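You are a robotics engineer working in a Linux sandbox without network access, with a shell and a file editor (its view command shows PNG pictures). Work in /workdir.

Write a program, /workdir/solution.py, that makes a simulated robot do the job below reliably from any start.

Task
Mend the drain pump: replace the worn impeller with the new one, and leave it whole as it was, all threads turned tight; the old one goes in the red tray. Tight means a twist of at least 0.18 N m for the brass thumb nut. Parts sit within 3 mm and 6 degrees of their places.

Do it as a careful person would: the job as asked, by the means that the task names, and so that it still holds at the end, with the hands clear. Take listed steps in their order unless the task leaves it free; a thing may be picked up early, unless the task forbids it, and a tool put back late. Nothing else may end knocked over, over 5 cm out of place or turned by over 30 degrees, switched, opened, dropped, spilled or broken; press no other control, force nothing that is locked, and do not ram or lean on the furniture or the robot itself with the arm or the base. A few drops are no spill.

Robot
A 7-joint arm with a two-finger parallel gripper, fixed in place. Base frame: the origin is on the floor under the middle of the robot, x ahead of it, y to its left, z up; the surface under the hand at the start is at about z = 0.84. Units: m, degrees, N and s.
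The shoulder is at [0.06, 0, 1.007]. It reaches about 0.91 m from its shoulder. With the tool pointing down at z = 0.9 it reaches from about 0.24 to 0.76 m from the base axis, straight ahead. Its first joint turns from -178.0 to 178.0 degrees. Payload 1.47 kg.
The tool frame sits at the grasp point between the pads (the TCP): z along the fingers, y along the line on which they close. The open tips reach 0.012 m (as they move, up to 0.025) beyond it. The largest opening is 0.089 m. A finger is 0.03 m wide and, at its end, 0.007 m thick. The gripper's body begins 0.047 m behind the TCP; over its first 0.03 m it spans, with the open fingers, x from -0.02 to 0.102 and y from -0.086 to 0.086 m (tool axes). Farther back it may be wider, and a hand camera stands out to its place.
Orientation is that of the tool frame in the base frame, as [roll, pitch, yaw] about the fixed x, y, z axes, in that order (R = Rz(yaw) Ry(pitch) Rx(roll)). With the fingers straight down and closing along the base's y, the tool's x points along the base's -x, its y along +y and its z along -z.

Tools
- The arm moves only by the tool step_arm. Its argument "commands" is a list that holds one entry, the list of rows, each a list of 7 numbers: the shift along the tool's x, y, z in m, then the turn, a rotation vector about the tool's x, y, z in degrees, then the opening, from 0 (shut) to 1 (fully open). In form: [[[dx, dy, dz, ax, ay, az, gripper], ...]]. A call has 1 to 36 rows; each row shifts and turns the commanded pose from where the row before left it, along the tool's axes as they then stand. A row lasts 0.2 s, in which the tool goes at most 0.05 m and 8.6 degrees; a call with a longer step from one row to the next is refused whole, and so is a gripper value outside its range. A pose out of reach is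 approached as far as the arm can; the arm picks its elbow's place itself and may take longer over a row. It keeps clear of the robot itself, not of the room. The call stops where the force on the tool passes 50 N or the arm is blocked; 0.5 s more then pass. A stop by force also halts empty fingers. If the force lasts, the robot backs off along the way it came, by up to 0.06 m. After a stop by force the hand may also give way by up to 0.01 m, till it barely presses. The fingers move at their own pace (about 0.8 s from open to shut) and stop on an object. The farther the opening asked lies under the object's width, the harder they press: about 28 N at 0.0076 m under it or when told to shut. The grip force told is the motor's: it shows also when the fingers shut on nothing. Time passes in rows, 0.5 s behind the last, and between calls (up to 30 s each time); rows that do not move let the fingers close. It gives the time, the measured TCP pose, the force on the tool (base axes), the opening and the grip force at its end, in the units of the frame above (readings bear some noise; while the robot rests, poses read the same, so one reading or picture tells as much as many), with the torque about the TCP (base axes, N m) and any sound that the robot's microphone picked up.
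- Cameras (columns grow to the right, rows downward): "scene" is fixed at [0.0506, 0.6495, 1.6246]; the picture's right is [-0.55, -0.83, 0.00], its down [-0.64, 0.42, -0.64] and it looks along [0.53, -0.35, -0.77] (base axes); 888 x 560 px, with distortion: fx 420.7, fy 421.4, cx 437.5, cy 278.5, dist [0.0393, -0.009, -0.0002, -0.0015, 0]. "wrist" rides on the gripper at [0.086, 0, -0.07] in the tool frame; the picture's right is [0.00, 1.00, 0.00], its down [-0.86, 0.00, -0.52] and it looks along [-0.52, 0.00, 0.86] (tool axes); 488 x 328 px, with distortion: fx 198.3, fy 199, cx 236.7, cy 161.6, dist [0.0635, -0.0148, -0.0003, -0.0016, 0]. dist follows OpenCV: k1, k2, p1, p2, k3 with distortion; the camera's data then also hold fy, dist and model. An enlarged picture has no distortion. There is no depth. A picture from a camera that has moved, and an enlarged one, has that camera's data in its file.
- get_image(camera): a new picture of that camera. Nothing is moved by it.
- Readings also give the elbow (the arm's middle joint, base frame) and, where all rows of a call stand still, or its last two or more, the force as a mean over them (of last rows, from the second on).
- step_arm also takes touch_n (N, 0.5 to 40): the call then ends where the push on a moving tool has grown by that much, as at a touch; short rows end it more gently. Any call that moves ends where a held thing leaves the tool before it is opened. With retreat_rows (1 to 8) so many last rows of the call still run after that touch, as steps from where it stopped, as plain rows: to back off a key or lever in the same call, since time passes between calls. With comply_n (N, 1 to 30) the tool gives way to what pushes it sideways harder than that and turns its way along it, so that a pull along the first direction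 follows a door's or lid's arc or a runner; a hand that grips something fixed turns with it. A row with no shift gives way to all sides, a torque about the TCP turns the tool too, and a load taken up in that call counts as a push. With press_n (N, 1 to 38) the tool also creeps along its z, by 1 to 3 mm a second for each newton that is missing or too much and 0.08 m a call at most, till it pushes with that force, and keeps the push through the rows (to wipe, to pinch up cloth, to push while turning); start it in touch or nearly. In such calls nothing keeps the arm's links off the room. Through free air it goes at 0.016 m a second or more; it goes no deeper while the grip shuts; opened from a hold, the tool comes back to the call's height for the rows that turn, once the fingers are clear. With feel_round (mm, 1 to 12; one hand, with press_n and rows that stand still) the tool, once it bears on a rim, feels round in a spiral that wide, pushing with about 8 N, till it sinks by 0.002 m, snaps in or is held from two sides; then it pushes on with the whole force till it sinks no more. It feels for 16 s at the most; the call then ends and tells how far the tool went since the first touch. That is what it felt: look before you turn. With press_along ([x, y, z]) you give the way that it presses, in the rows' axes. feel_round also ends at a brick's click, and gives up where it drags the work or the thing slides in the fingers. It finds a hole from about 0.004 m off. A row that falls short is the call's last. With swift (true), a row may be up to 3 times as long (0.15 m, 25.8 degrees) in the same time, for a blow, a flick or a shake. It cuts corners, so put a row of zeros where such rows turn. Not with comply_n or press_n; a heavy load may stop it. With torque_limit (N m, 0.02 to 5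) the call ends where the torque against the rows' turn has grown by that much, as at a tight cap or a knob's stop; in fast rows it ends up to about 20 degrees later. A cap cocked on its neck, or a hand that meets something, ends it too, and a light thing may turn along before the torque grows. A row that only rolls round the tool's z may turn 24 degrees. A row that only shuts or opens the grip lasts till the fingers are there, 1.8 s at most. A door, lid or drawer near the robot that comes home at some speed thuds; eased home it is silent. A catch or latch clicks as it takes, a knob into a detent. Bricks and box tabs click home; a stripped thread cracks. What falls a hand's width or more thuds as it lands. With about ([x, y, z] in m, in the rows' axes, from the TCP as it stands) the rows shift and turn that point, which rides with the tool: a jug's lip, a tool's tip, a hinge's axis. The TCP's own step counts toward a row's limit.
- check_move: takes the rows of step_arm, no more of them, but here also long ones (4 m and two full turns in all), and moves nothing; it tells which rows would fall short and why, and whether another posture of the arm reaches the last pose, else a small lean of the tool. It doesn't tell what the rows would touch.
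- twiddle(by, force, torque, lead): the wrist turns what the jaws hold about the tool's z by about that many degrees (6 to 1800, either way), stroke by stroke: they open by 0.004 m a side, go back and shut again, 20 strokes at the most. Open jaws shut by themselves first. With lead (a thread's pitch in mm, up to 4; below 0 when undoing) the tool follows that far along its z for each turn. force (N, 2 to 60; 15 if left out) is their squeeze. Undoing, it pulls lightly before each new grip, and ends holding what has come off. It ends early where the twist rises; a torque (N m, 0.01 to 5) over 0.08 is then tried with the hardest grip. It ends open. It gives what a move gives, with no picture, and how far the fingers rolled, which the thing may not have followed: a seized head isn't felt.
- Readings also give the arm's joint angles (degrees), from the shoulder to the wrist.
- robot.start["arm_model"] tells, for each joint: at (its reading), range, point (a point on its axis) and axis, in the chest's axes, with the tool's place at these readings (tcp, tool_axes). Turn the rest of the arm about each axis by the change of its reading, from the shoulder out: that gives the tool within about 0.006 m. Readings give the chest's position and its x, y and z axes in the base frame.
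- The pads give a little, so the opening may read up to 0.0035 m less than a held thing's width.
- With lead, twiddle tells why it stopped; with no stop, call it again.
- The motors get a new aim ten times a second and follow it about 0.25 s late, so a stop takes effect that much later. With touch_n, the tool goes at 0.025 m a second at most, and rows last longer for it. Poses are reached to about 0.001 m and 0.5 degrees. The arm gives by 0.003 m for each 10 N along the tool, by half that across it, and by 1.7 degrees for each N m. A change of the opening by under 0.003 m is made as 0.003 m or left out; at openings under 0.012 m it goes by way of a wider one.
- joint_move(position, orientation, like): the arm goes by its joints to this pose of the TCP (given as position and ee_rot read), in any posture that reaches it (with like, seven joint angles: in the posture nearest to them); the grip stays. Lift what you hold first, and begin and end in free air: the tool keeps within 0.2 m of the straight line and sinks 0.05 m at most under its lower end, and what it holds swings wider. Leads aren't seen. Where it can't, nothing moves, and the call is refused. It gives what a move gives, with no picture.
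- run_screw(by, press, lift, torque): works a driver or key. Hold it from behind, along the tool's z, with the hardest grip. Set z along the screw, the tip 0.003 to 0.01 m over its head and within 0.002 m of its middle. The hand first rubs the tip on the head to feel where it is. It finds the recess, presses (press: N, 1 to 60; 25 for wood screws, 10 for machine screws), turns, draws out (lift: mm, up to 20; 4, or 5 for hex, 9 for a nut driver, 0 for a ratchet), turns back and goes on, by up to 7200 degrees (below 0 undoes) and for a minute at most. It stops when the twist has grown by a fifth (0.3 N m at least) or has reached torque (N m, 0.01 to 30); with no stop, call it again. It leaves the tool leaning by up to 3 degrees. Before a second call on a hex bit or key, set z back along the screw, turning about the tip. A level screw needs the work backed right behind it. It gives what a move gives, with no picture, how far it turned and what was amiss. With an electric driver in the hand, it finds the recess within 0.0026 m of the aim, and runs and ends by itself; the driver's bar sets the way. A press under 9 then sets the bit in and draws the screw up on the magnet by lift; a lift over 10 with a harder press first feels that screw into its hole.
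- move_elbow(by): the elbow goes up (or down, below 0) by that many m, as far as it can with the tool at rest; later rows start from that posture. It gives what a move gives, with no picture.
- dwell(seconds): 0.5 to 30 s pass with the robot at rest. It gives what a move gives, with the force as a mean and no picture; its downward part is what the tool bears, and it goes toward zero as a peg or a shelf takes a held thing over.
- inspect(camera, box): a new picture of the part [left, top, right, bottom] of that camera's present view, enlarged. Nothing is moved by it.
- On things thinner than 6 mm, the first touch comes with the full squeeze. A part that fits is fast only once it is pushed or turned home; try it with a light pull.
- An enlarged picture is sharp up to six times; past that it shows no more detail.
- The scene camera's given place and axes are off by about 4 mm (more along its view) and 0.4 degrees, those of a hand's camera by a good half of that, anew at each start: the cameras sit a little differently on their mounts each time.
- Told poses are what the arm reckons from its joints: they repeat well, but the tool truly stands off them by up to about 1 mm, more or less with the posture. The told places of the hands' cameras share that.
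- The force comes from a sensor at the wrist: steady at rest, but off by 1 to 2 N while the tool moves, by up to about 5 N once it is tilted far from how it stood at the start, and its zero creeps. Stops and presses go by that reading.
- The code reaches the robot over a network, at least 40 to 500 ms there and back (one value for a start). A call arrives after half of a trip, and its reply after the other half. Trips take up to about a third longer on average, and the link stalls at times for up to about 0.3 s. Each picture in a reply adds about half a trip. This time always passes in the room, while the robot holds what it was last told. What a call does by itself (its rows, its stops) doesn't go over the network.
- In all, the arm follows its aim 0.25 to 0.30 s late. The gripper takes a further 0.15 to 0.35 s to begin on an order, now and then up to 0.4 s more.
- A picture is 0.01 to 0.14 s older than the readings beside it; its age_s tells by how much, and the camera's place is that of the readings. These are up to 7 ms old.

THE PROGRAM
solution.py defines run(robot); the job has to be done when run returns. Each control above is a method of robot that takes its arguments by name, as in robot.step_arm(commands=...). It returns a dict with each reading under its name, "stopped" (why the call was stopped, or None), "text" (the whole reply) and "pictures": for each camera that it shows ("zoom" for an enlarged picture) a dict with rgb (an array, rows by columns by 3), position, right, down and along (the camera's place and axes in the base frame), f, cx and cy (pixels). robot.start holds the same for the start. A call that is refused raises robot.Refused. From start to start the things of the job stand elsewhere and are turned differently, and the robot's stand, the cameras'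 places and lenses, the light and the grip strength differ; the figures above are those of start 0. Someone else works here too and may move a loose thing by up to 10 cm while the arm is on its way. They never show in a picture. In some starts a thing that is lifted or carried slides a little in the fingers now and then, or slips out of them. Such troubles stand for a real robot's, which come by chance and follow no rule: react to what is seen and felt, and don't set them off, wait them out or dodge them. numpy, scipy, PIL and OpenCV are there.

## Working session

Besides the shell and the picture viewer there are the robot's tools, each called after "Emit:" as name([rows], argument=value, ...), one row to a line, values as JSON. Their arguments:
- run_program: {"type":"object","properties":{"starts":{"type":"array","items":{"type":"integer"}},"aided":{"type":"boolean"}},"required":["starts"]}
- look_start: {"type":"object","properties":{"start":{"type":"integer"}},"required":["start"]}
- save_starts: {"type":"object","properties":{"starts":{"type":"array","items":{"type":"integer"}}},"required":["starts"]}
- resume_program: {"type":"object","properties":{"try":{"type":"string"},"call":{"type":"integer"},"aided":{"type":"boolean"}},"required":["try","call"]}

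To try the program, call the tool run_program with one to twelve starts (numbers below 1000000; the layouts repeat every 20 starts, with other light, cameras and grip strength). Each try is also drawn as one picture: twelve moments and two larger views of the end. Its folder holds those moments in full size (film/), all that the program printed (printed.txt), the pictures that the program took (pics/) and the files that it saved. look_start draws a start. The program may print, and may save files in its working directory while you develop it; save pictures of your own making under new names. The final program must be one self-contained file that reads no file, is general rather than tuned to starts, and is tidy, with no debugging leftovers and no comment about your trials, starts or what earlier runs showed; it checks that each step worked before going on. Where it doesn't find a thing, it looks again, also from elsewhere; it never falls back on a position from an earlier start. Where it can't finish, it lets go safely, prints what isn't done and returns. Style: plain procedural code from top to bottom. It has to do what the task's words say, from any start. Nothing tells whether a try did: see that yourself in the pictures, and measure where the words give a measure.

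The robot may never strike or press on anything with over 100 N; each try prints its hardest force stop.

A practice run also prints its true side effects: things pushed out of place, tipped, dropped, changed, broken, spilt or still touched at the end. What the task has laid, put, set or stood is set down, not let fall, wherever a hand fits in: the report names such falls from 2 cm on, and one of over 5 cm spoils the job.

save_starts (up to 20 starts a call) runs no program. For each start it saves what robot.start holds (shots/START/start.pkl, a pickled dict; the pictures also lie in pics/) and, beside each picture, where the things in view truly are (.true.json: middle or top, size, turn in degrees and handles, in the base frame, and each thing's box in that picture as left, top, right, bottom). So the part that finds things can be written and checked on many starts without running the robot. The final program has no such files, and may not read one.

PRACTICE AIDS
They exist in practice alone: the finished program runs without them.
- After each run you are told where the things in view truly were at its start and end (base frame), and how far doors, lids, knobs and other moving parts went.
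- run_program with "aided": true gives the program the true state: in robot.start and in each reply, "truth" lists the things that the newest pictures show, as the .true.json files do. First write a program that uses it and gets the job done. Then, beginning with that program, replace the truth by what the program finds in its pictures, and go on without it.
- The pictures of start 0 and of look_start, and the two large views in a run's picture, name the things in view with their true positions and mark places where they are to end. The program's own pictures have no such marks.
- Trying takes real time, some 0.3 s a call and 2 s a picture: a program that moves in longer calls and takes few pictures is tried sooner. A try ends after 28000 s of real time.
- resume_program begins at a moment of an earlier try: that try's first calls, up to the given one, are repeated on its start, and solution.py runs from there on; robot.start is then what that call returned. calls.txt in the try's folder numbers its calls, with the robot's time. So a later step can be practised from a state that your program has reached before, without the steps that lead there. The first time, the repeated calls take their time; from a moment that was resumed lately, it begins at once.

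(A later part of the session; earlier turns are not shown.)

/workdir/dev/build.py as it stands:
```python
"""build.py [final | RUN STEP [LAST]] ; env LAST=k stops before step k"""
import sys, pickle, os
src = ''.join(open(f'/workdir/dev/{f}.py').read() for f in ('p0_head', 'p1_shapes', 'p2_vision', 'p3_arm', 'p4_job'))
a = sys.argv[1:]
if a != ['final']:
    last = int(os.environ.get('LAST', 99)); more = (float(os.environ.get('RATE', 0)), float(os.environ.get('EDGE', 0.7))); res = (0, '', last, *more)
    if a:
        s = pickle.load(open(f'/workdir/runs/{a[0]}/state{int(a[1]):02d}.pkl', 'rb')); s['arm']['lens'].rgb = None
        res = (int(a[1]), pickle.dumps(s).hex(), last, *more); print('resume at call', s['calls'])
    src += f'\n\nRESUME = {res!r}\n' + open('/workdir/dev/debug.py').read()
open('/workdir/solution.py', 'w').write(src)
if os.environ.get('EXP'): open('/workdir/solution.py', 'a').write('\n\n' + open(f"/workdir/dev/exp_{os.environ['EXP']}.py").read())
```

Emit:
run_program(starts=[160,161,162,163,164,165,166,167,192,195,196,215])

```text
start 160: the program ran to its end; ended at 1115 s after 789 calls; force stops 0; side effects: none; picture: runs/026_start160/film.png
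truly, at the start (base frame, m): new impeller middle [0.56, 0.37, 0.852], turned -70.0 degrees; red pump gasket middle [0.58, 0.17, 0.921], turned -90.0 degrees; grey pump chamber middle [0.58, 0.168, 0.937], turned -90.0 degrees; cream wear plate middle [0.58, 0.17, 0.954], turned -90.0 degrees; blue pump cover middle [0.58, 0.17, 0.97], turned -90.0 degrees; brass thumb nut middle [0.58, 0.218, 0.973], turned -90.0 degrees; brass thumb nut middle [0.58, 0.122, 0.973], turned -90.0 degrees; pump scrap top [0.543, -0.032, 0.844], turned -70.0 degrees; red tray middle [0.543, -0.032, 0.852], turned -70.0 degrees; laundry card middle [0.53, -0.36, 0.84], turned -90.0 degrees; bag sealer arm middle [0.78, -0.307, 0.999], turned to -0.0 degrees (shut 0.0, open 24.0)
truly, at the end (base frame, m): red pump gasket middle [0.577, 0.169, 0.921], turned -90.0 degrees; grey pump chamber middle [0.577, 0.166, 0.937], turned -90.0 degrees; cream wear plate middle [0.577, 0.169, 0.954], turned -90.0 degrees; blue pump cover middle [0.577, 0.168, 0.97], turned -90.0 degrees; yellow shaft cap middle [0.577, 0.169, 0.944], turned -120.0 degrees; brass thumb nut middle [0.578, 0.217, 0.973], turned 39.0 degrees; brass thumb nut middle [0.577, 0.121, 0.973], turned 39.0 degrees; worn impeller middle [0.543, -0.032, 0.852], turned -70.0 degrees; pump scrap top [0.543, -0.032, 0.844], turned -70.0 degrees; drain pump motor middle [0.577, 0.169, 0.905], turned -90.0 degrees; red tray middle [0.543, -0.032, 0.852], turned -70.0 degrees; green spares tray middle [0.56, 0.37, 0.847], turned -90.0 degrees; drain pump leaflet middle [0.905, 0.072, 0.973], turned -90.0 degrees; spray bottle trigger middle [0.95, 0.334, 1.065], turned to -0.0 degrees (shut 0.0, open 20.0); stud press lever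 middle [0.756, 0.56, 1.162], turned to -0.0 degrees (shut 0.0, open 38.0); sponge middle [0.83, 0.35, 0.856]
truly, parts that move: bag sealer arm turns from 0 (shut) to 24 (open) degrees: -0 at the start, -0 to -0 on the way, -0 at the end; spray bottle trigger turns from 0 (shut) to 20 (open) degrees: -0 at the start, -0 to -0 on the way, -0 at the end; stud press lever turns from 0 (shut) to 38 (open) degrees: -0 at the start, -0 to -0 on the way, -0 at the end; stud press ram slides from 0 (shut) to 46 (open) mm: -0 at the start, -0 to -0 on the way, -0 at the end
Trouble: the wear plate does not slide down the studs.
The pump is mended.

start 161: the program ran to its end; ended at 1179 s after 772 calls; force stops 0; side effects: none; picture: runs/026_start161/film.png
truly, at the start (base frame, m): new impeller middle [0.51, 0.37, 0.852], turned -70.0 degrees; red pump gasket middle [0.53, 0.17, 0.921], turned -90.0 degrees; grey pump chamber middle [0.53, 0.168, 0.937], turned -90.0 degrees; cream wear plate middle [0.53, 0.17, 0.954], turned -90.0 degrees; blue pump cover middle [0.53, 0.17, 0.97], turned -90.0 degrees; brass thumb nut middle [0.53, 0.218, 0.973], turned -90.0 degrees; brass thumb nut middle [0.53, 0.122, 0.973], turned -90.0 degrees; pump scrap top [0.526, -0.025, 0.844], turned -99.0 degrees; red tray middle [0.526, -0.025, 0.852], turned -99.0 degrees; drain pump motor middle [0.53, 0.17, 0.905], turned -90.0 degrees
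truly, at the end (base frame, m): red pump gasket middle [0.529, 0.169, 0.921], turned -91.0 degrees; grey pump chamber middle [0.529, 0.166, 0.937], turned -91.0 degrees; cream wear plate middle [0.528, 0.169, 0.954], turned -91.0 degrees; blue pump cover middle [0.529, 0.169, 0.97], turned -91.0 degrees; yellow shaft cap middle [0.529, 0.169, 0.944], turned -124.0 degrees; brass thumb nut middle [0.529, 0.217, 0.973], turned 37.0 degrees; brass thumb nut middle [0.528, 0.121, 0.973], turned 109.0 degrees; worn impeller middle [0.526, -0.027, 0.852], turned 81.0 degrees; pump scrap top [0.526, -0.025, 0.844], turned -99.0 degrees; drain pump motor middle [0.529, 0.169, 0.905], turned -91.0 degrees; red tray middle [0.526, -0.025, 0.852], turned -99.0 degrees; green spares tray middle [0.51, 0.37, 0.847], turned -90.0 degrees; drain pump leaflet middle [0.855, 0.072, 0.973], turned -90.0 degrees; spray bottle trigger middle [0.9, 0.334, 1.065], turned to -0.0 degrees (shut 0.0, open 20.0); stud press lever middle [0.706, 0.56, 1.162], turned to -0.0 degrees (shut 0.0, open 38.0); sponge middle [0.78, 0.35, 0.856]
truly, parts that move: spray bottle trigger turns from 0 (shut) to 20 (open) degrees: -0 at the start, -0 to -0 on the way, -0 at the end; stud press lever turns from 0 (shut) to 38 (open) degrees: -0 at the start, -0 to -0 on the way, -0 at the end; bag sealer arm turns from 0 (shut) to 24 (open) degrees: -0 at the start, -0 to -0 on the way, -0 at the end; stud press ram slides from 0 (shut) to 46 (open) mm: -0 at the start, -0 to -0 on the way, -0 at the end
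Trouble: the right nut slipped out of the fingers.
The pump is mended.

start 162: the program ran to its end; ended at 1057 s after 712 calls; force stops 0; side effects: none; picture: runs/026_start162/film.png
truly, at the start (base frame, m): new impeller middle [0.56, 0.32, 0.852], turned -70.0 degrees; red pump gasket middle [0.58, 0.12, 0.921], turned -90.0 degrees; grey pump chamber middle [0.58, 0.117, 0.937], turned -90.0 degrees; cream wear plate middle [0.58, 0.12, 0.954], turned -90.0 degrees; blue pump cover middle [0.58, 0.12, 0.97], turned -90.0 degrees; brass thumb nut middle [0.58, 0.168, 0.973], turned -90.0 degrees; brass thumb nut middle [0.58, 0.072, 0.973], turned -90.0 degrees; pump scrap top [0.538, -0.091, 0.844], turned -90.0 degrees; green spares tray middle [0.56, 0.32, 0.847], turned -90.0 degrees; drain pump motor middle [0.58, 0.12, 0.905], turned -90.0 degrees
truly, at the end (base frame, m): red pump gasket middle [0.58, 0.12, 0.921], turned -90.0 degrees; grey pump chamber middle [0.58, 0.117, 0.937], turned -90.0 degrees; cream wear plate middle [0.58, 0.12, 0.954], turned -90.0 degrees; blue pump cover middle [0.58, 0.119, 0.97], turned -90.0 degrees; yellow shaft cap middle [0.58, 0.12, 0.944], turned -119.0 degrees; brass thumb nut middle [0.58, 0.168, 0.973], turned 34.0 degrees; brass thumb nut middle [0.579, 0.072, 0.973], turned 36.0 degrees; worn impeller middle [0.538, -0.091, 0.852], turned 90.0 degrees; pump scrap top [0.538, -0.091, 0.844], turned -90.0 degrees; drain pump motor middle [0.58, 0.12, 0.905], turned -90.0 degrees; green spares tray middle [0.56, 0.32, 0.847], turned -90.0 degrees; red tray middle [0.538, -0.091, 0.852], turned -90.0 degrees; spray bottle trigger middle [0.95, 0.283, 1.065], turned to -0.0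 degrees (shut 0.0, open 20.0); stud press lever middle [0.756, 0.51, 1.162], turned to -0.0 degrees (shut 0.0, open 38.0); drain pump leaflet middle [0.932, 0.02, 0.973], turned -90.0 degrees; sponge middle [0.83, 0.3, 0.856]
truly, parts that move: spray bottle trigger turns from 0 (shut) to 20 (open) degrees: -0 at the start, -0 to -0 on the way, -0 at the end; stud press lever turns from 0 (shut) to 38 (open) degrees: -0 at the start, -0 to -0 on the way, -0 at the end; bag sealer arm turns from 0 (shut) to 24 (open) degrees: -0 at the start, -0 to -0 on the way, -0 at the end; stud press ram slides from 0 (shut) to 46 (open) mm: -0 at the start, -0 to -0 on the way, -0 at the end
The pump is mended.

start 163: the program ran to its end; ended at 1852 s after 977 calls; force stops 0; side effects: none; picture: runs/026_start163/film.png
truly, at the start (base frame, m): new impeller middle [0.56, 0.12, 0.852], turned -70.0 degrees; red pump gasket middle [0.58, -0.08, 0.921], turned -90.0 degrees; grey pump chamber middle [0.58, -0.082, 0.937], turned -90.0 degrees; cream wear plate middle [0.58, -0.08, 0.954], turned -90.0 degrees; blue pump cover middle [0.58, -0.08, 0.97], turned -90.0 degrees; brass thumb nut middle [0.58, -0.032, 0.973], turned -90.0 degrees; brass thumb nut middle [0.58, -0.128, 0.973], turned -90.0 degrees; pump scrap top [0.514, -0.285, 0.844], turned -71.0 degrees; red tray middle [0.514, -0.285, 0.852], turned -71.0 degrees
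truly, at the end (base frame, m): red pump gasket middle [0.579, -0.079, 0.921], turned -90.0 degrees; grey pump chamber middle [0.579, -0.083, 0.937], turned -90.0 degrees; cream wear plate middle [0.58, -0.079, 0.954], turned -90.0 degrees; blue pump cover middle [0.579, -0.079, 0.97], turned -89.0 degrees; yellow shaft cap middle [0.579, -0.079, 0.944], turned -172.0 degrees; brass thumb nut middle [0.579, -0.031, 0.973], turned 59.0 degrees; brass thumb nut middle [0.579, -0.127, 0.973], turned 34.0 degrees; worn impeller middle [0.515, -0.285, 0.852], turned -70.0 degrees; pump scrap top [0.514, -0.285, 0.844], turned -71.0 degrees; drain pump motor middle [0.579, -0.079, 0.905], turned -90.0 degrees; green spares tray middle [0.56, 0.12, 0.847], turned -90.0 degrees; red tray middle [0.514, -0.285, 0.852], turned -71.0 degrees; drain pump leaflet middle [0.905, -0.178, 0.973], turned -90.0 degrees; spray bottle trigger middle [0.95, 0.084, 1.065], turned to -0.0 degrees (shut 0.0, open 20.0); stud press lever middle [0.756, 0.31, 1.162], turned to -0.0 degrees (shut 0.0, open 38.0); sponge middle [0.83, 0.1, 0.856]
truly, parts that move: spray bottle trigger turns from 0 (shut) to 20 (open) degrees: -0 at the start, -0 to -0 on the way, -0 at the end; stud press lever turns from 0 (shut) to 38 (open) degrees: -0 at the start, -0 to -0 on the way, -0 at the end; bag sealer arm turns from 0 (shut) to 24 (open) degrees: -0 at the start, -0 to -0 on the way, -0 at the end; stud press ram slides from 0 (shut) to 46 (open) mm: -0 at the start, -0 to -0 on the way, -0 at the end
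Trouble: the cap slipped out of the fingers.
Trouble: the fingers do not get round the cap.
Trouble: the cap slipped out of the fingers.
The pump is mended.

start 164: the program ran to its end; ended at 1211 s after 777 calls; force stops 0; side effects: none; picture: runs/026_start164/film.png
truly, at the start (base frame, m): new impeller middle [0.56, 0.37, 0.852], turned -70.0 degrees; red pump gasket middle [0.58, 0.17, 0.921], turned -90.0 degrees; grey pump chamber middle [0.58, 0.167, 0.937], turned -90.0 degrees; cream wear plate middle [0.58, 0.17, 0.954], turned -90.0 degrees; blue pump cover middle [0.58, 0.17, 0.97], turned -90.0 degrees; brass thumb nut middle [0.58, 0.218, 0.973], turned -90.0 degrees; brass thumb nut middle [0.58, 0.122, 0.973], turned -90.0 degrees; pump scrap top [0.57, -0.019, 0.844], turned -74.0 degrees; drain pump motor middle [0.58, 0.17, 0.905], turned -90.0 degrees; green spares tray middle [0.56, 0.37, 0.847], turned -90.0 degrees
truly, at the end (base frame, m): red pump gasket middle [0.58, 0.17, 0.921], turned -90.0 degrees; grey pump chamber middle [0.58, 0.167, 0.937], turned -90.0 degrees; cream wear plate middle [0.58, 0.169, 0.954], turned -90.0 degrees; blue pump cover middle [0.579, 0.17, 0.97], turned -90.0 degrees; brass thumb nut middle [0.58, 0.218, 0.973], turned -2.0 degrees; brass thumb nut middle [0.58, 0.122, 0.973], turned -82.0 degrees; worn impeller middle [0.571, -0.02, 0.852], turned -74.0 degrees; pump scrap top [0.57, -0.019, 0.844], turned -74.0 degrees; drain pump motor middle [0.58, 0.17, 0.905], turned -90.0 degrees; red tray middle [0.57, -0.019, 0.852], turned -74.0 degrees; green spares tray middle [0.56, 0.37, 0.847], turned -90.0 degrees; drain pump leaflet middle [0.905, 0.072, 0.973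], turned -90.0 degrees; spray bottle trigger middle [0.95, 0.333, 1.065], turned to -0.0 degrees (shut 0.0, open 20.0); stud press lever middle [0.756, 0.56, 1.162], turned to -0.0 degrees (shut 0.0, open 38.0); sponge middle [0.83, 0.35, 0.856]; press stud middle [0.68, 0.47, 0.842], turned 90.0 degrees
truly, parts that move: spray bottle trigger turns from 0 (shut) to 20 (open) degrees: -0 at the start, -0 to -0 on the way, -0 at the end; stud press lever turns from 0 (shut) to 38 (open) degrees: -0 at the start, -0 to -0 on the way, -0 at the end; bag sealer arm turns from 0 (shut) to 24 (open) degrees: -0 at the start, -0 to -0 on the way, -0 at the end; stud press ram slides from 0 (shut) to 46 (open) mm: -0 at the start, -0 to -0 on the way, -0 at the end
Trouble: the right nut slipped out of the fingers.
The pump is mended.

start 165: the program ran to its end; ended at 1204 s after 771 calls; force stops 0; side effects: none; picture: runs/026_start165/film.png
truly, at the start (base frame, m): new impeller middle [0.622, -0.17, 0.852], turned -115.0 degrees; red pump gasket middle [0.495, -0.325, 0.921], turned -135.0 degrees; grey pump chamber middle [0.493, -0.327, 0.937], turned -135.0 degrees; cream wear plate middle [0.495, -0.325, 0.954], turned -135.0 degrees; blue pump cover middle [0.495, -0.325, 0.97], turned -135.0 degrees; brass thumb nut middle [0.529, -0.291, 0.973], turned -135.0 degrees; brass thumb nut middle [0.461, -0.359, 0.973], turned -135.0 degrees; pump scrap top [0.352, -0.442, 0.844], turned -135.0 degrees; drain pump motor middle [0.495, -0.325, 0.905], turned -135.0 degrees; green spares tray middle [0.622, -0.17, 0.847], turned -135.0 degrees
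truly, at the end (base frame, m): red pump gasket middle [0.491, -0.323, 0.921], turned -136.0 degrees; grey pump chamber middle [0.489, -0.325, 0.937], turned -135.0 degrees; cream wear plate middle [0.491, -0.322, 0.954], turned -136.0 degrees; blue pump cover middle [0.492, -0.322, 0.97], turned -135.0 degrees; yellow shaft cap middle [0.491, -0.322, 0.944], turned -165.0 degrees; brass thumb nut middle [0.525, -0.289, 0.973], turned -32.0 degrees; brass thumb nut middle [0.457, -0.356, 0.973], turned -47.0 degrees; worn impeller middle [0.353, -0.442, 0.852], turned 46.0 degrees; pump scrap top [0.352, -0.442, 0.844], turned -135.0 degrees; drain pump motor middle [0.491, -0.322, 0.905], turned -135.0 degrees; red tray middle [0.352, -0.442, 0.852], turned -135.0 degrees; green spares tray middle [0.622, -0.17, 0.847], turned -135.0 degrees; drain pump leaflet middle [0.655, -0.624, 0.973], turned -135.0 degrees; spray bottle trigger middle [0.872, -0.472, 1.065], turned to -0.0 degrees (shut 0.0, open 20.0); stud press lever middle [0.895, -0.174, 1.162], turned to -0.0 degrees (shut 0.0, open 38.0); sponge middle [0.799, -0.375, 0.856]
truly, parts that move: spray bottle trigger turns from 0 (shut) to 20 (open) degrees: -0 at the start, -0 to -0 on the way, -0 at the end; stud press lever turns from 0 (shut) to 38 (open) degrees: -0 at the start, -0 to -0 on the way, -0 at the end; bag sealer arm turns from 0 (shut) to 24 (open) degrees: -0 at the start, -0 to -0 on the way, -0 at the end; stud press ram slides from 0 (shut) to 46 (open) mm: -0 at the start, -0 to -0 on the way, -0 at the end
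Trouble: the worn impeller slipped out of the fingers.
Trouble: the chamber slipped out of the fingers.
The pump is mended.

start 166: the program ran to its end; ended at 1534 s after 1012 calls; force stops 0; side effects: none; picture: runs/026_start166/film.png
truly, at the start (base frame, m): new impeller middle [0.51, 0.47, 0.852], turned -70.0 degrees; red pump gasket middle [0.53, 0.27, 0.921], turned -90.0 degrees; grey pump chamber middle [0.53, 0.268, 0.937], turned -90.0 degrees; cream wear plate middle [0.53, 0.27, 0.954], turned -90.0 degrees; blue pump cover middle [0.53, 0.27, 0.97], turned -90.0 degrees; brass thumb nut middle [0.53, 0.318, 0.973], turned -90.0 degrees; brass thumb nut middle [0.53, 0.222, 0.973], turned -90.0 degrees; pump scrap top [0.533, 0.082, 0.844], turned -90.0 degrees; red tray middle [0.533, 0.082, 0.852], turned -90.0 degrees; drain pump motor middle [0.53, 0.27, 0.905], turned -90.0 degrees
truly, at the end (base frame, m): red pump gasket middle [0.525, 0.264, 0.921], turned -90.0 degrees; grey pump chamber middle [0.525, 0.261, 0.937], turned -90.0 degrees; cream wear plate middle [0.524, 0.264, 0.954], turned -90.0 degrees; blue pump cover middle [0.524, 0.263, 0.97], turned -90.0 degrees; brass thumb nut middle [0.524, 0.312, 0.973], turned 41.0 degrees; brass thumb nut middle [0.524, 0.216, 0.973], turned -49.0 degrees; worn impeller middle [0.531, 0.082, 0.852], turned -90.0 degrees; pump scrap top [0.533, 0.082, 0.844], turned -90.0 degrees; drain pump motor middle [0.524, 0.264, 0.905], turned -90.0 degrees; red tray middle [0.533, 0.082, 0.852], turned -90.0 degrees; green spares tray middle [0.51, 0.47, 0.847], turned -90.0 degrees; drain pump leaflet middle [0.855, 0.172, 0.973], turned -90.0 degrees; sponge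 middle [0.78, 0.45, 0.856]
truly, parts that move: bag sealer arm turns from 0 (shut) to 24 (open) degrees: -0 at the start, -0 to -0 on the way, -0 at the end; stud press ram slides from 0 (shut) to 46 (open) mm: -0 at the start, -0 to -0 on the way, -0 at the end
Trouble: the new impeller does not lie on its seat.
Trouble: the right nut keeps sliding in the fingers.
Trouble: the right nut is not where it was.
The pump is mended.

start 167: the program ran to its end; ended at 1194 s after 763 calls; force stops 0; side effects: none; picture: runs/026_start167/film.png
truly, at the start (base frame, m): new impeller middle [0.56, 0.42, 0.852], turned -70.0 degrees; red pump gasket middle [0.58, 0.22, 0.921], turned -90.0 degrees; grey pump chamber middle [0.58, 0.218, 0.937], turned -90.0 degrees; cream wear plate middle [0.58, 0.22, 0.954], turned -90.0 degrees; blue pump cover middle [0.58, 0.22, 0.97], turned -90.0 degrees; brass thumb nut middle [0.58, 0.268, 0.973], turned -90.0 degrees; brass thumb nut middle [0.58, 0.172, 0.973], turned -90.0 degrees; pump scrap top [0.551, 0.007, 0.844], turned -104.0 degrees; red tray middle [0.551, 0.007, 0.852], turned -104.0 degrees; drain pump motor middle [0.58, 0.22, 0.905], turned -90.0 degrees
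truly, at the end (base frame, m): red pump gasket middle [0.579, 0.22, 0.921], turned -90.0 degrees; grey pump chamber middle [0.58, 0.217, 0.937], turned -90.0 degrees; cream wear plate middle [0.58, 0.22, 0.954], turned -90.0 degrees; blue pump cover middle [0.58, 0.22, 0.97], turned -90.0 degrees; brass thumb nut middle [0.58, 0.268, 0.973], turned 26.0 degrees; brass thumb nut middle [0.58, 0.172, 0.973], turned 36.0 degrees; worn impeller middle [0.551, 0.005, 0.852], turned 76.0 degrees; pump scrap top [0.551, 0.007, 0.844], turned -104.0 degrees; drain pump motor middle [0.58, 0.22, 0.905], turned -90.0 degrees; green spares tray middle [0.56, 0.42, 0.847], turned -90.0 degrees; red tray middle [0.551, 0.007, 0.852], turned -104.0 degrees; drain pump leaflet middle [0.912, 0.125, 0.973], turned -91.0 degrees; spray bottle trigger middle [0.95, 0.384, 1.065], turned to -0.0 degrees (shut 0.0, open 20.0); stud press lever middle [0.756, 0.61, 1.162], turned to -0.0 degrees (shut 0.0, open 38.0); sponge middle [0.83, 0.4, 0.856]; press stud middle [0.68, 0.52, 0.842], turned 90.0 degrees
truly, parts that move: spray bottle trigger turns from 0 (shut) to 20 (open) degrees: -0 at the start, -0 to -0 on the way, -0 at the end; stud press lever turns from 0 (shut) to 38 (open) degrees: -0 at the start, -0 to -0 on the way, -0 at the end; bag sealer arm turns from 0 (shut) to 24 (open) degrees: -0 at the start, -0 to -0 on the way, -0 at the end; stud press ram slides from 0 (shut) to 46 (open) mm: -0 at the start, -0 to -0 on the way, -0 at the end
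The pump is mended.

start 192: the program ran to its end; ended at 1814 s after 903 calls; force stops 0; side effects: none; picture: runs/026_start192/film.png
truly, at the start (base frame, m): new impeller middle [0.61, 0.32, 0.852], turned -70.0 degrees; red pump gasket middle [0.63, 0.12, 0.921], turned -90.0 degrees; grey pump chamber middle [0.63, 0.118, 0.937], turned -90.0 degrees; cream wear plate middle [0.63, 0.12, 0.954], turned -90.0 degrees; blue pump cover middle [0.63, 0.12, 0.97], turned -90.0 degrees; brass thumb nut middle [0.63, 0.168, 0.973], turned -90.0 degrees; brass thumb nut middle [0.63, 0.072, 0.973], turned -90.0 degrees; pump scrap top [0.616, -0.061, 0.844], turned -88.0 degrees; red tray middle [0.616, -0.061, 0.852], turned -88.0 degrees
truly, at the end (base frame, m): new impeller middle [0.63, 0.138, 0.929], turned -86.0 degrees; red pump gasket middle [0.63, 0.138, 0.921], turned -87.0 degrees; grey pump chamber middle [0.63, 0.135, 0.937], turned -86.0 degrees; cream wear plate middle [0.63, 0.138, 0.954], turned -86.0 degrees; blue pump cover middle [0.63, 0.138, 0.97], turned -86.0 degrees; yellow shaft cap middle [0.63, 0.137, 0.944], turned -115.0 degrees; brass thumb nut middle [0.627, 0.185, 0.973], turned -161.0 degrees; brass thumb nut middle [0.633, 0.089, 0.973], turned 53.0 degrees; worn impeller middle [0.617, -0.062, 0.852], turned -88.0 degrees; pump scrap top [0.616, -0.061, 0.844], turned -88.0 degrees; drain pump motor middle [0.63, 0.137, 0.905], turned -86.0 degrees; green spares tray middle [0.61, 0.32, 0.847], turned -90.0 degrees; red tray middle [0.616, -0.061, 0.852], turned -88.0 degrees; drain pump leaflet middle [0.943, 0.025, 0.973], turned -90.0 degrees; stud press lever middle [0.806, 0.51, 1.162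], turned to -0.0 degrees (shut 0.0, open 38.0); spray bottle trigger middle [1.0, 0.284, 1.065], turned to -0.0 degrees (shut 0.0, open 20.0)
truly, parts that move: spray bottle trigger turns from 0 (shut) to 20 (open) degrees: -0 at the start, -0 to -0 on the way, -0 at the end; stud press lever turns from 0 (shut) to 38 (open) degrees: -0 at the start, -0 to -0 on the way, -0 at the end; bag sealer arm turns from 0 (shut) to 24 (open) degrees: -0 at the start, -0 to -0 on the way, -0 at the end; stud press ram slides from 0 (shut) to 46 (open) mm: -0 at the start, -0 to -0 on the way, -0 at the end
Trouble: the cover slipped out of the fingers.
Trouble: the wear plate slipped out of the fingers.
Trouble: the left nut does not get tight.
Trouble: the left nut slipped out of the fingers.
Trouble: the left nut is not where it was.
The pump is mended.

start 195: the program ran to its end; ended at 1416 s after 792 calls; force stops 0; side effects: none; picture: runs/026_start195/film.png
truly, at the start (base frame, m): new impeller middle [0.61, 0.32, 0.852], turned -70.0 degrees; red pump gasket middle [0.63, 0.12, 0.921], turned -90.0 degrees; grey pump chamber middle [0.63, 0.118, 0.937], turned -90.0 degrees; cream wear plate middle [0.63, 0.12, 0.954], turned -90.0 degrees; blue pump cover middle [0.63, 0.12, 0.97], turned -90.0 degrees; brass thumb nut middle [0.63, 0.168, 0.973], turned -90.0 degrees; brass thumb nut middle [0.63, 0.072, 0.973], turned -90.0 degrees; pump scrap top [0.624, -0.078, 0.844], turned -86.0 degrees; drain pump motor middle [0.63, 0.12, 0.905], turned -90.0 degrees
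truly, at the end (base frame, m): red pump gasket middle [0.63, 0.12, 0.921], turned -90.0 degrees; grey pump chamber middle [0.63, 0.117, 0.937], turned -90.0 degrees; cream wear plate middle [0.631, 0.12, 0.954], turned -91.0 degrees; blue pump cover middle [0.631, 0.12, 0.97], turned -90.0 degrees; yellow shaft cap middle [0.63, 0.12, 0.944], turned 8.0 degrees; brass thumb nut middle [0.631, 0.168, 0.973], turned 3.0 degrees; brass thumb nut middle [0.63, 0.072, 0.973], turned 5.0 degrees; worn impeller middle [0.624, -0.076, 0.852], turned -86.0 degrees; pump scrap top [0.624, -0.078, 0.844], turned -86.0 degrees; drain pump motor middle [0.63, 0.12, 0.905], turned -90.0 degrees; red tray middle [0.624, -0.078, 0.852], turned -86.0 degrees; green spares tray middle [0.61, 0.32, 0.847], turned -90.0 degrees; drain pump leaflet middle [0.955, 0.022, 0.973], turned -90.0 degrees; spray bottle trigger middle [1.0, 0.284, 1.065], turned to -0.0 degrees (shut 0.0, open 20.0); stud press lever middle [0.806, 0.51, 1.162], turned to -0.0 degrees (shut 0.0, open 38.0); sponge middle [0.88, 0.3, 0.856]
truly, parts that move: spray bottle trigger turns from 0 (shut) to 20 (open) degrees: -0 at the start, -0 to -0 on the way, -0 at the end; stud press lever turns from 0 (shut) to 38 (open) degrees: -0 at the start, -0 to -0 on the way, -0 at the end; bag sealer arm turns from 0 (shut) to 24 (open) degrees: -0 at the start, -0 to -0 on the way, -0 at the end; stud press ram slides from 0 (shut) to 46 (open) mm: -0 at the start, -0 to -0 on the way, -0 at the end
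Trouble: the cap slipped out of the fingers.
The pump is mended.

start 196: the program ran to its end; ended at 1376 s after 779 calls; force stops 0; side effects: none; picture: runs/026_start196/film.png
truly, at the start (base frame, m): new impeller middle [0.56, 0.42, 0.852], turned -70.0 degrees; red pump gasket middle [0.58, 0.22, 0.921], turned -90.0 degrees; grey pump chamber middle [0.58, 0.218, 0.937], turned -90.0 degrees; cream wear plate middle [0.58, 0.22, 0.954], turned -90.0 degrees; blue pump cover middle [0.58, 0.22, 0.97], turned -90.0 degrees; brass thumb nut middle [0.58, 0.268, 0.973], turned -90.0 degrees; brass thumb nut middle [0.58, 0.172, 0.973], turned -90.0 degrees; pump scrap top [0.535, 0.012, 0.844], turned -99.0 degrees
truly, at the end (base frame, m): red pump gasket middle [0.579, 0.221, 0.921], turned -89.0 degrees; grey pump chamber middle [0.579, 0.217, 0.937], turned -89.0 degrees; cream wear plate middle [0.579, 0.22, 0.954], turned -89.0 degrees; blue pump cover middle [0.579, 0.221, 0.97], turned -89.0 degrees; yellow shaft cap middle [0.579, 0.22, 0.944], turned -119.0 degrees; brass thumb nut middle [0.578, 0.268, 0.973], turned -140.0 degrees; brass thumb nut middle [0.58, 0.172, 0.973], turned 50.0 degrees; worn impeller middle [0.535, 0.011, 0.852], turned 82.0 degrees; pump scrap top [0.535, 0.012, 0.844], turned -99.0 degrees; drain pump motor middle [0.579, 0.22, 0.905], turned -89.0 degrees; green spares tray middle [0.56, 0.42, 0.847], turned -90.0 degrees; red tray middle [0.535, 0.012, 0.852], turned -99.0 degrees; drain pump leaflet middle [0.905, 0.122, 0.973], turned -90.0 degrees; sponge middle [0.83, 0.4, 0.856]; press stud middle [0.68, 0.52, 0.842], turned 90.0 degrees
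truly, parts that move: bag sealer arm turns from 0 (shut) to 24 (open) degrees: -0 at the start, -0 to -0 on the way, -0 at the end; stud press ram slides from 0 (shut) to 46 (open) mm: -0 at the start, -0 to -0 on the way, -0 at the end
Trouble: the left nut is not where it was.
The pump is mended.

start 215: the program ran to its end; ended at 1243 s after 793 calls; force stops 0; side effects: none; picture: runs/026_start215/film.png
truly, at the start (base frame, m): new impeller middle [0.61, 0.32, 0.852], turned -70.0 degrees; red pump gasket middle [0.63, 0.12, 0.921], turned -90.0 degrees; grey pump chamber middle [0.63, 0.118, 0.937], turned -90.0 degrees; cream wear plate middle [0.63, 0.12, 0.954], turned -90.0 degrees; blue pump cover middle [0.63, 0.12, 0.97], turned -90.0 degrees; brass thumb nut middle [0.63, 0.168, 0.973], turned -90.0 degrees; brass thumb nut middle [0.63, 0.072, 0.973], turned -90.0 degrees; pump scrap top [0.624, -0.078, 0.844], turned -86.0 degrees
truly, at the end (base frame, m): new impeller middle [0.629, 0.12, 0.929], turned -90.0 degrees; red pump gasket middle [0.628, 0.119, 0.921], turned -90.0 degrees; grey pump chamber middle [0.629, 0.116, 0.937], turned -90.0 degrees; cream wear plate middle [0.628, 0.119, 0.954], turned -90.0 degrees; blue pump cover middle [0.628, 0.119, 0.97], turned -90.0 degrees; yellow shaft cap middle [0.629, 0.119, 0.944], turned 48.0 degrees; brass thumb nut middle [0.629, 0.167, 0.973], turned 33.0 degrees; brass thumb nut middle [0.628, 0.071, 0.973], turned 49.0 degrees; worn impeller middle [0.624, -0.079, 0.852], turned -86.0 degrees; pump scrap top [0.624, -0.078, 0.844], turned -86.0 degrees; drain pump motor middle [0.629, 0.119, 0.905], turned -90.0 degrees; red tray middle [0.624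, -0.078, 0.852], turned -86.0 degrees; green spares tray middle [0.61, 0.32, 0.847], turned -90.0 degrees; drain pump leaflet middle [0.955, 0.022, 0.973], turned -90.0 degrees; sponge middle [0.88, 0.3, 0.856]
truly, parts that move: bag sealer arm turns from 0 (shut) to 24 (open) degrees: -0 at the start, -0 to -0 on the way, -0 at the end; stud press ram slides from 0 (shut) to 46 (open) mm: -0 at the start, -0 to -0 on the way, -0 at the end
Trouble: the cap slipped out of the fingers.
The pump is mended.
```

View /workdir/runs/026_start192/film.png

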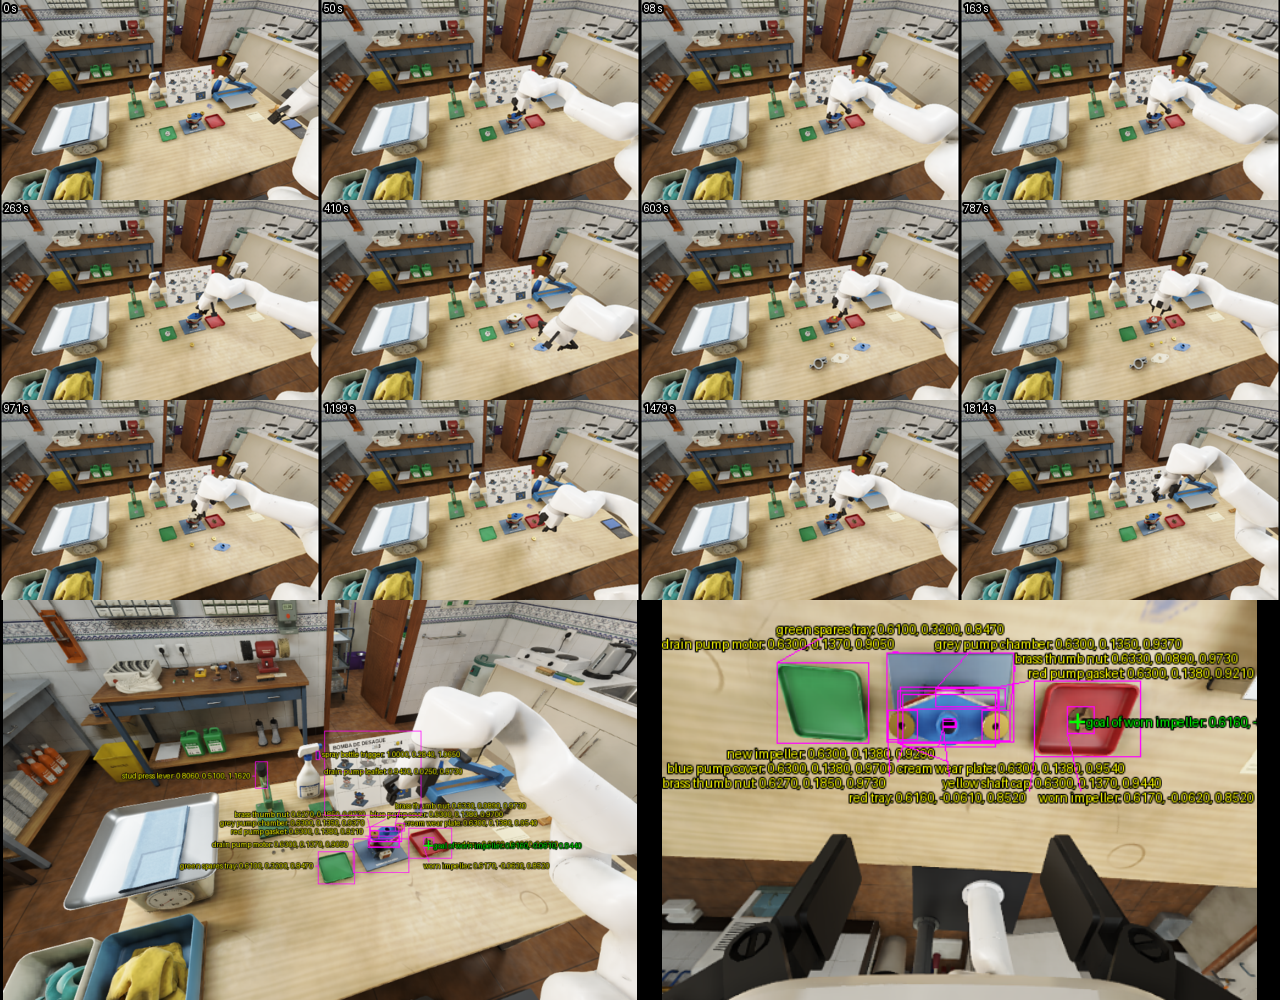

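```bash
cd /workdir/runs/026_start192 && cp /workdir/solution.py /workdir/dev/final_026.py && cat printed.txt && ls pics | tail -50 | tr '\n' ' ' && tail -230 calls.txt | awk '{printf "%s:%s%s ", $1, int($2), ($4=="inspect"?"i":($4=="step_arm"?"":$4))}'; sed -n '80,$p' /workdir/dev/debug.py; cat /workdir/dev/exp_tight.py
```

```text
Trouble: the cover slipped out of the fingers.
Trouble: the wear plate slipped out of the fingers.
Trouble: the left nut does not get tight.
Trouble: the left nut slipped out of the fingers.
Trouble: the left nut is not where it was.
The pump is mended.
783_zoom.json 783_zoom.png 784_zoom.json 784_zoom.png 788_zoom.json 788_zoom.png 790_zoom.json 790_zoom.png 792_zoom.json 792_zoom.png 794_zoom.json 794_zoom.png 797_zoom.json 797_zoom.png 798_zoom.json 798_zoom.png 802_zoom.json 802_zoom.png 804_zoom.json 804_zoom.png 858_zoom.json 858_zoom.png 860_zoom.json 860_zoom.png 861_zoom.json 861_zoom.png 908_zoom.json 908_zoom.png 911_zoom.json 911_zoom.png 912_zoom.json 912_zoom.png 915_zoom.json 915_zoom.png 917_zoom.json 917_zoom.png 939_zoom.json 939_zoom.png 941_zoom.json 941_zoom.png 942_zoom.json 942_zoom.png 945_zoom.json 945_zoom.png 947_zoom.json 947_zoom.png 964_zoom.json 964_zoom.png 967_zoom.json 967_zoom.png 674:1367 675:1369 676:1370 677:1371 678:1372 679:1374 680:1375 681:1376 682:1377 683:1379 684:1380 685:1381 686:1382 687:1384 688:1385 689:1386 690:1387 691:1389 692:1390 693:1391 694:1392 695:1394 696:1395 697:1396 698:1397 699:1398 700:1400 701:1401 702:1402 703:1403 704:1405 705:1406 706:1407 707:1408 708:1410 709:1411 710:1412 711:1413 712:1415 713:1416 714:1417 715:1418 716:1420 717:1421 718:1422 719:1424 720:1426 721:1427 722:1428i 723:1429i 724:1431 725:1433 726:1437 727:1437i 728:1444 729:1445i 730:1448 731:1449i 732:1452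 733:1453i 734:1479 735:1479i 736:1480i 737:1483 738:1484 739:1486 740:1486i 741:1489 742:1489i 743:1491 744:1492 745:1493 746:1495 747:1496 748:1498 749:1499 750:1501 751:1504 752:1506 753:1509 754:1512 755:1513 756:1515 757:1519 758:1521 759:1523 760:1527 761:1528 762:1529 763:1533 764:1535 765:1537 766:1541 767:1543 768:1544 769:1548 770:1550 771:1552 772:1556 773:1557 774:1559 775:1563 776:1564 777:1567 778:1571 779:1572 780:1574 781:1578 782:1579 783:1582 784:1586 785:1587 786:1588 787:1590 788:1594 789:1595 790:1597 791:1599 792:1601 793:1609 794:1610 795:1611i 796:1614 797:1615i 798:1616i 799:1619 800:1621 801:1622 802:1623 803:1624 804:1626 805:1627 806:1628 807:1631 808:1633 809:1638 810:1639 811:1641 812:1643 813:1647 814:1648 815:1649 816:1655 817:1656 818:1660 819:1661 820:1663 821:1668 822:1670 823:1674 824:1675 825:1676 826:1681 827:1683 828:1687 829:1688 830:1690 831:1695 832:1697 833:1701 834:1702 835:1704 836:1708 837:1710 838:1714 839:1715 840:1717 841:1720 842:1722 843:1724 844:1725i 845:1729 846:1729i 847:1730i 848:1732 849:1733 850:1734i 851:1736 852:1737i 853:1738 854:1740 855:1741 856:1742 857:1743 858:1746 859:1747 860:1748 861:1750 862:1751 863:1752 864:1753 865:1755 866:1756 867:1757 868:1758 869:1760 870:1761 871:1762 872:1764 873:1766 874:1767i 875:1770 876:1771i 877:1772i 878:1774 879:1775 880:1776i 881:1778 882:1779i 883:1780 884:1782 885:1783 886:1784 887:1786 888:1787 889:1789 890:1791 891:1792 892:1793 893:1794 894:1796 895:1797 896:1798 897:1800 898:1802 899:1803i 900:1805 901:1808 902:1809i 903:1813 def scrutinise(part, guess, level):
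    t0 = _time.process_time(); c0 = _D.calls
    T = _scrutinise(part, guess, level)
    _log('SCRUT', part.name, 'guess', _loc(guess), 'got', _loc(T), 'mid', '' if T is None else _loc(middle_of(part, T)), 'TRUE', _tloc(part), 'from', c0, 'cpu %.0f' % (_time.process_time() - t0))
    return T
_overlook = overlook
def overlook(station, turn=0):
    v = _overlook(station, turn); _log('OVERLOOK', _loc(station), v.n); return v
_lean_in = lean_in
def lean_in(tool, part, opening, short):
    ok = _lean_in(tool, part, opening, short)
    if ok: _log('LEAN_IN', part.name, _loc(tool), 'open', opening, 'part at', _loc(tool @ arm.grasp) if arm.held else _loc(part.pose))
    return ok
_calibrate = calibrate
def calibrate():
    _calibrate(); _log('CAST', np.round(arm.cast, 2))
_swing_to = swing_to
def swing_to(goal):
    _log('SWING', _pp(goal)); _swing_to(goal)
_Trouble_init = Trouble.__init__
def _ti(s, *a): _log('TROUBLE', *a); Exception.__init__(s, *a)
Trouble.__init__ = _ti
_attempt = attempt
def attempt(action, *things):
    k = _D.step; _D.step += 1
    if k < RESUME[0]: return True
    if RESUME[0] and k == RESUME[0]: _restore()
    if k >= RESUME[2]: return True
    _log('STEP', k, action.__name__, [p.name for p in things], 'cpu %.0f' % _time.process_time())
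    _pk.dump(_state(), open('state%02d.pkl' % k, 'wb'))
    return _attempt(action, *things)
def _state():
    return dict(calls=_D.calls, arm={k: v for k, v in vars(arm).items() if k not in ('robot', 'held')}, held=arm.held and job.parts.index(arm.held),
                job={k: v for k, v in vars(job).items() if isinstance(v, np.ndarray) or k == 'failed'}, parts=[{k: v for k, v in vars(p).items() if k in ('seat', 'mounted', 'pose', 'tries', 'astray', 'undone', 'moved')} for p in job.parts])
def _restore():
    s = _pk.loads(bytes.fromhex(RESUME[1])); _D.calls = s['calls']
    vars(arm).update(s['arm']); vars(job).update(s['job'])
    arm.lens.rgb = np.zeros((328, 488, 3), np.float32)
    for p, d in zip(job.parts, s['parts']): vars(p).update(d)
_begin = begin
def begin(robot):
    if RESUME[0]:
        robot.start['arm_model'] = dict(point=[[0.06, 0, 0]])
        robot.start['pictures'] = {'wrist': dict(rgb=np.zeros((328, 488, 3)), right=[1, 0, 0], down=[0, 1, 0], along=[0, 0, 1], position=[0, 0, 0], f=1, cx=0, cy=0)}
    _S.rng = np.random.default_rng(int(abs(robot.start['position'][1]) * 1e4) + int(robot.start['pictures']['wrist']['rgb'].sum()) % 1000)
    _begin(_Robot(robot))
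def run(robot):
    begin(robot)
    survey()
    nut = job.nuts[0]
    reach_nut(nut)
    def yaw(): 
        c = [t for t in _D.truth if 'nut' in t['name'] and 'centre' in t]
        return min(c, key=lambda t: np.linalg.norm(np.array(t['centre'][:2]) - arm.tool[:2, 3]))['yaw'] if c else None
    regrip(nut, 0.0)
    def sweep(d, n):
        out = []
        for k in range(n):
            turn_nut(nut, d)
            out.append('%d:%.2f/%.1f' % (arm.wrist, arm.idle_twist - arm.twist, arm.width * 1000))
        arm.robot.inspect(camera='wrist', box=[100, 100, 400, 320])
        print(' '.join(out), 'yaw', yaw())
    print('force', arm.robot.dwell(seconds=0.5)['gripper_force'])
    sweep(-4, 15)
    for _ in range(5): sweep(3, 10)
    set_opening(nut.opening)
```

```bash
cd /workdir/dev && python build.py && tail -3 ../solution.py | cut -c1-100 && grep -n "^RESUME" ../solution.py
```

```text
        robot.start['pictures'] = {'wrist': dict(rgb=np.zeros((328, 488, 3)), right=[1, 0, 0], down=
    _S.rng = np.random.default_rng(int(abs(robot.start['position'][1]) * 1e4) + int(robot.start['pic
    _begin(_Robot(robot))
1516:RESUME = (0, '', 99, 0.0, 0.7)
```

Emit:
run_program(starts=[192,166])

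```text
start 192: the program ran to its end; ended at 1403 s after 726 calls; force stops 0; side effects: none; picture: runs/027_start192/film.png
truly, at the start (base frame, m): new impeller middle [0.61, 0.32, 0.852], turned -70.0 degrees; red pump gasket middle [0.63, 0.12, 0.921], turned -90.0 degrees; grey pump chamber middle [0.63, 0.118, 0.937], turned -90.0 degrees; cream wear plate middle [0.63, 0.12, 0.954], turned -90.0 degrees; blue pump cover middle [0.63, 0.12, 0.97], turned -90.0 degrees; brass thumb nut middle [0.63, 0.168, 0.973], turned -90.0 degrees; brass thumb nut middle [0.63, 0.072, 0.973], turned -90.0 degrees; pump scrap top [0.616, -0.061, 0.844], turned -88.0 degrees; red tray middle [0.616, -0.061, 0.852], turned -88.0 degrees
truly, at the end (base frame, m): red pump gasket middle [0.629, 0.12, 0.921], turned -90.0 degrees; grey pump chamber middle [0.629, 0.117, 0.937], turned -90.0 degrees; cream wear plate middle [0.629, 0.12, 0.954], turned -90.0 degrees; blue pump cover middle [0.629, 0.12, 0.97], turned -91.0 degrees; yellow shaft cap middle [0.628, 0.12, 0.944], turned -120.0 degrees; brass thumb nut middle [0.629, 0.168, 0.973], turned 36.0 degrees; brass thumb nut middle [0.628, 0.072, 0.973], turned 36.0 degrees; worn impeller middle [0.616, -0.061, 0.852], turned -88.0 degrees; pump scrap top [0.616, -0.061, 0.844], turned -88.0 degrees; drain pump motor middle [0.628, 0.12, 0.905], turned -90.0 degrees; red tray middle [0.616, -0.061, 0.852], turned -88.0 degrees; green spares tray middle [0.61, 0.32, 0.847], turned -90.0 degrees; drain pump leaflet middle [0.943, 0.025, 0.973], turned -90.0 degrees; spray bottle trigger middle [1.0, 0.284, 1.065], turned to -0.0 degrees (shut 0.0, open 20.0); stud press lever middle [0.806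, 0.51, 1.162], turned to -0.0 degrees (shut 0.0, open 38.0); sponge middle [0.88, 0.3, 0.856]
truly, parts that move: spray bottle trigger turns from 0 (shut) to 20 (open) degrees: -0 at the start, -0 to -0 on the way, -0 at the end; stud press lever turns from 0 (shut) to 38 (open) degrees: -0 at the start, -0 to -0 on the way, -0 at the end; bag sealer arm turns from 0 (shut) to 24 (open) degrees: -0 at the start, -0 to -0 on the way, -0 at the end; stud press ram slides from 0 (shut) to 46 (open) mm: -0 at the start, -0 to -0 on the way, -0 at the end
Trouble: the cover slipped out of the fingers.
Trouble: the hand caught on something while rising.
The pump is mended.

start 166: the program ran to its end; ended at 1682 s after 1041 calls; force stops 0; side effects: none; picture: runs/027_start166/film.png
truly, at the start (base frame, m): new impeller middle [0.51, 0.47, 0.852], turned -70.0 degrees; red pump gasket middle [0.53, 0.27, 0.921], turned -90.0 degrees; grey pump chamber middle [0.53, 0.268, 0.937], turned -90.0 degrees; cream wear plate middle [0.53, 0.27, 0.954], turned -90.0 degrees; blue pump cover middle [0.53, 0.27, 0.97], turned -90.0 degrees; brass thumb nut middle [0.53, 0.318, 0.973], turned -90.0 degrees; brass thumb nut middle [0.53, 0.222, 0.973], turned -90.0 degrees; pump scrap top [0.533, 0.082, 0.844], turned -90.0 degrees; red tray middle [0.533, 0.082, 0.852], turned -90.0 degrees; drain pump motor middle [0.53, 0.27, 0.905], turned -90.0 degrees
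truly, at the end (base frame, m): red pump gasket middle [0.526, 0.27, 0.921], turned -91.0 degrees; grey pump chamber middle [0.527, 0.268, 0.937], turned -91.0 degrees; cream wear plate middle [0.527, 0.27, 0.954], turned -90.0 degrees; blue pump cover middle [0.528, 0.27, 0.97], turned -91.0 degrees; yellow shaft cap middle [0.527, 0.27, 0.944], turned -120.0 degrees; brass thumb nut middle [0.527, 0.318, 0.973], turned 33.0 degrees; brass thumb nut middle [0.526, 0.222, 0.973], turned 21.0 degrees; worn impeller middle [0.532, 0.083, 0.852], turned -90.0 degrees; pump scrap top [0.533, 0.082, 0.844], turned -90.0 degrees; drain pump motor middle [0.527, 0.27, 0.905], turned -91.0 degrees; red tray middle [0.533, 0.082, 0.852], turned -90.0 degrees; green spares tray middle [0.51, 0.47, 0.847], turned -90.0 degrees; drain pump leaflet middle [0.855, 0.172, 0.973], turned -90.0 degrees; sponge middle [0.78, 0.45, 0.856]; press stud middle [0.63, 0.57, 0.842], turned 90.0 degrees
truly, parts that move: bag sealer arm turns from 0 (shut) to 24 (open) degrees: -0 at the start, -0 to -0 on the way, -0 at the end; stud press ram slides from 0 (shut) to 46 (open) mm: -0 at the start, -0 to -0 on the way, -0 at the end
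Trouble: the right nut does not stand where it was put.
Trouble: the right nut does not stand where it was put.
The pump is mended.
```

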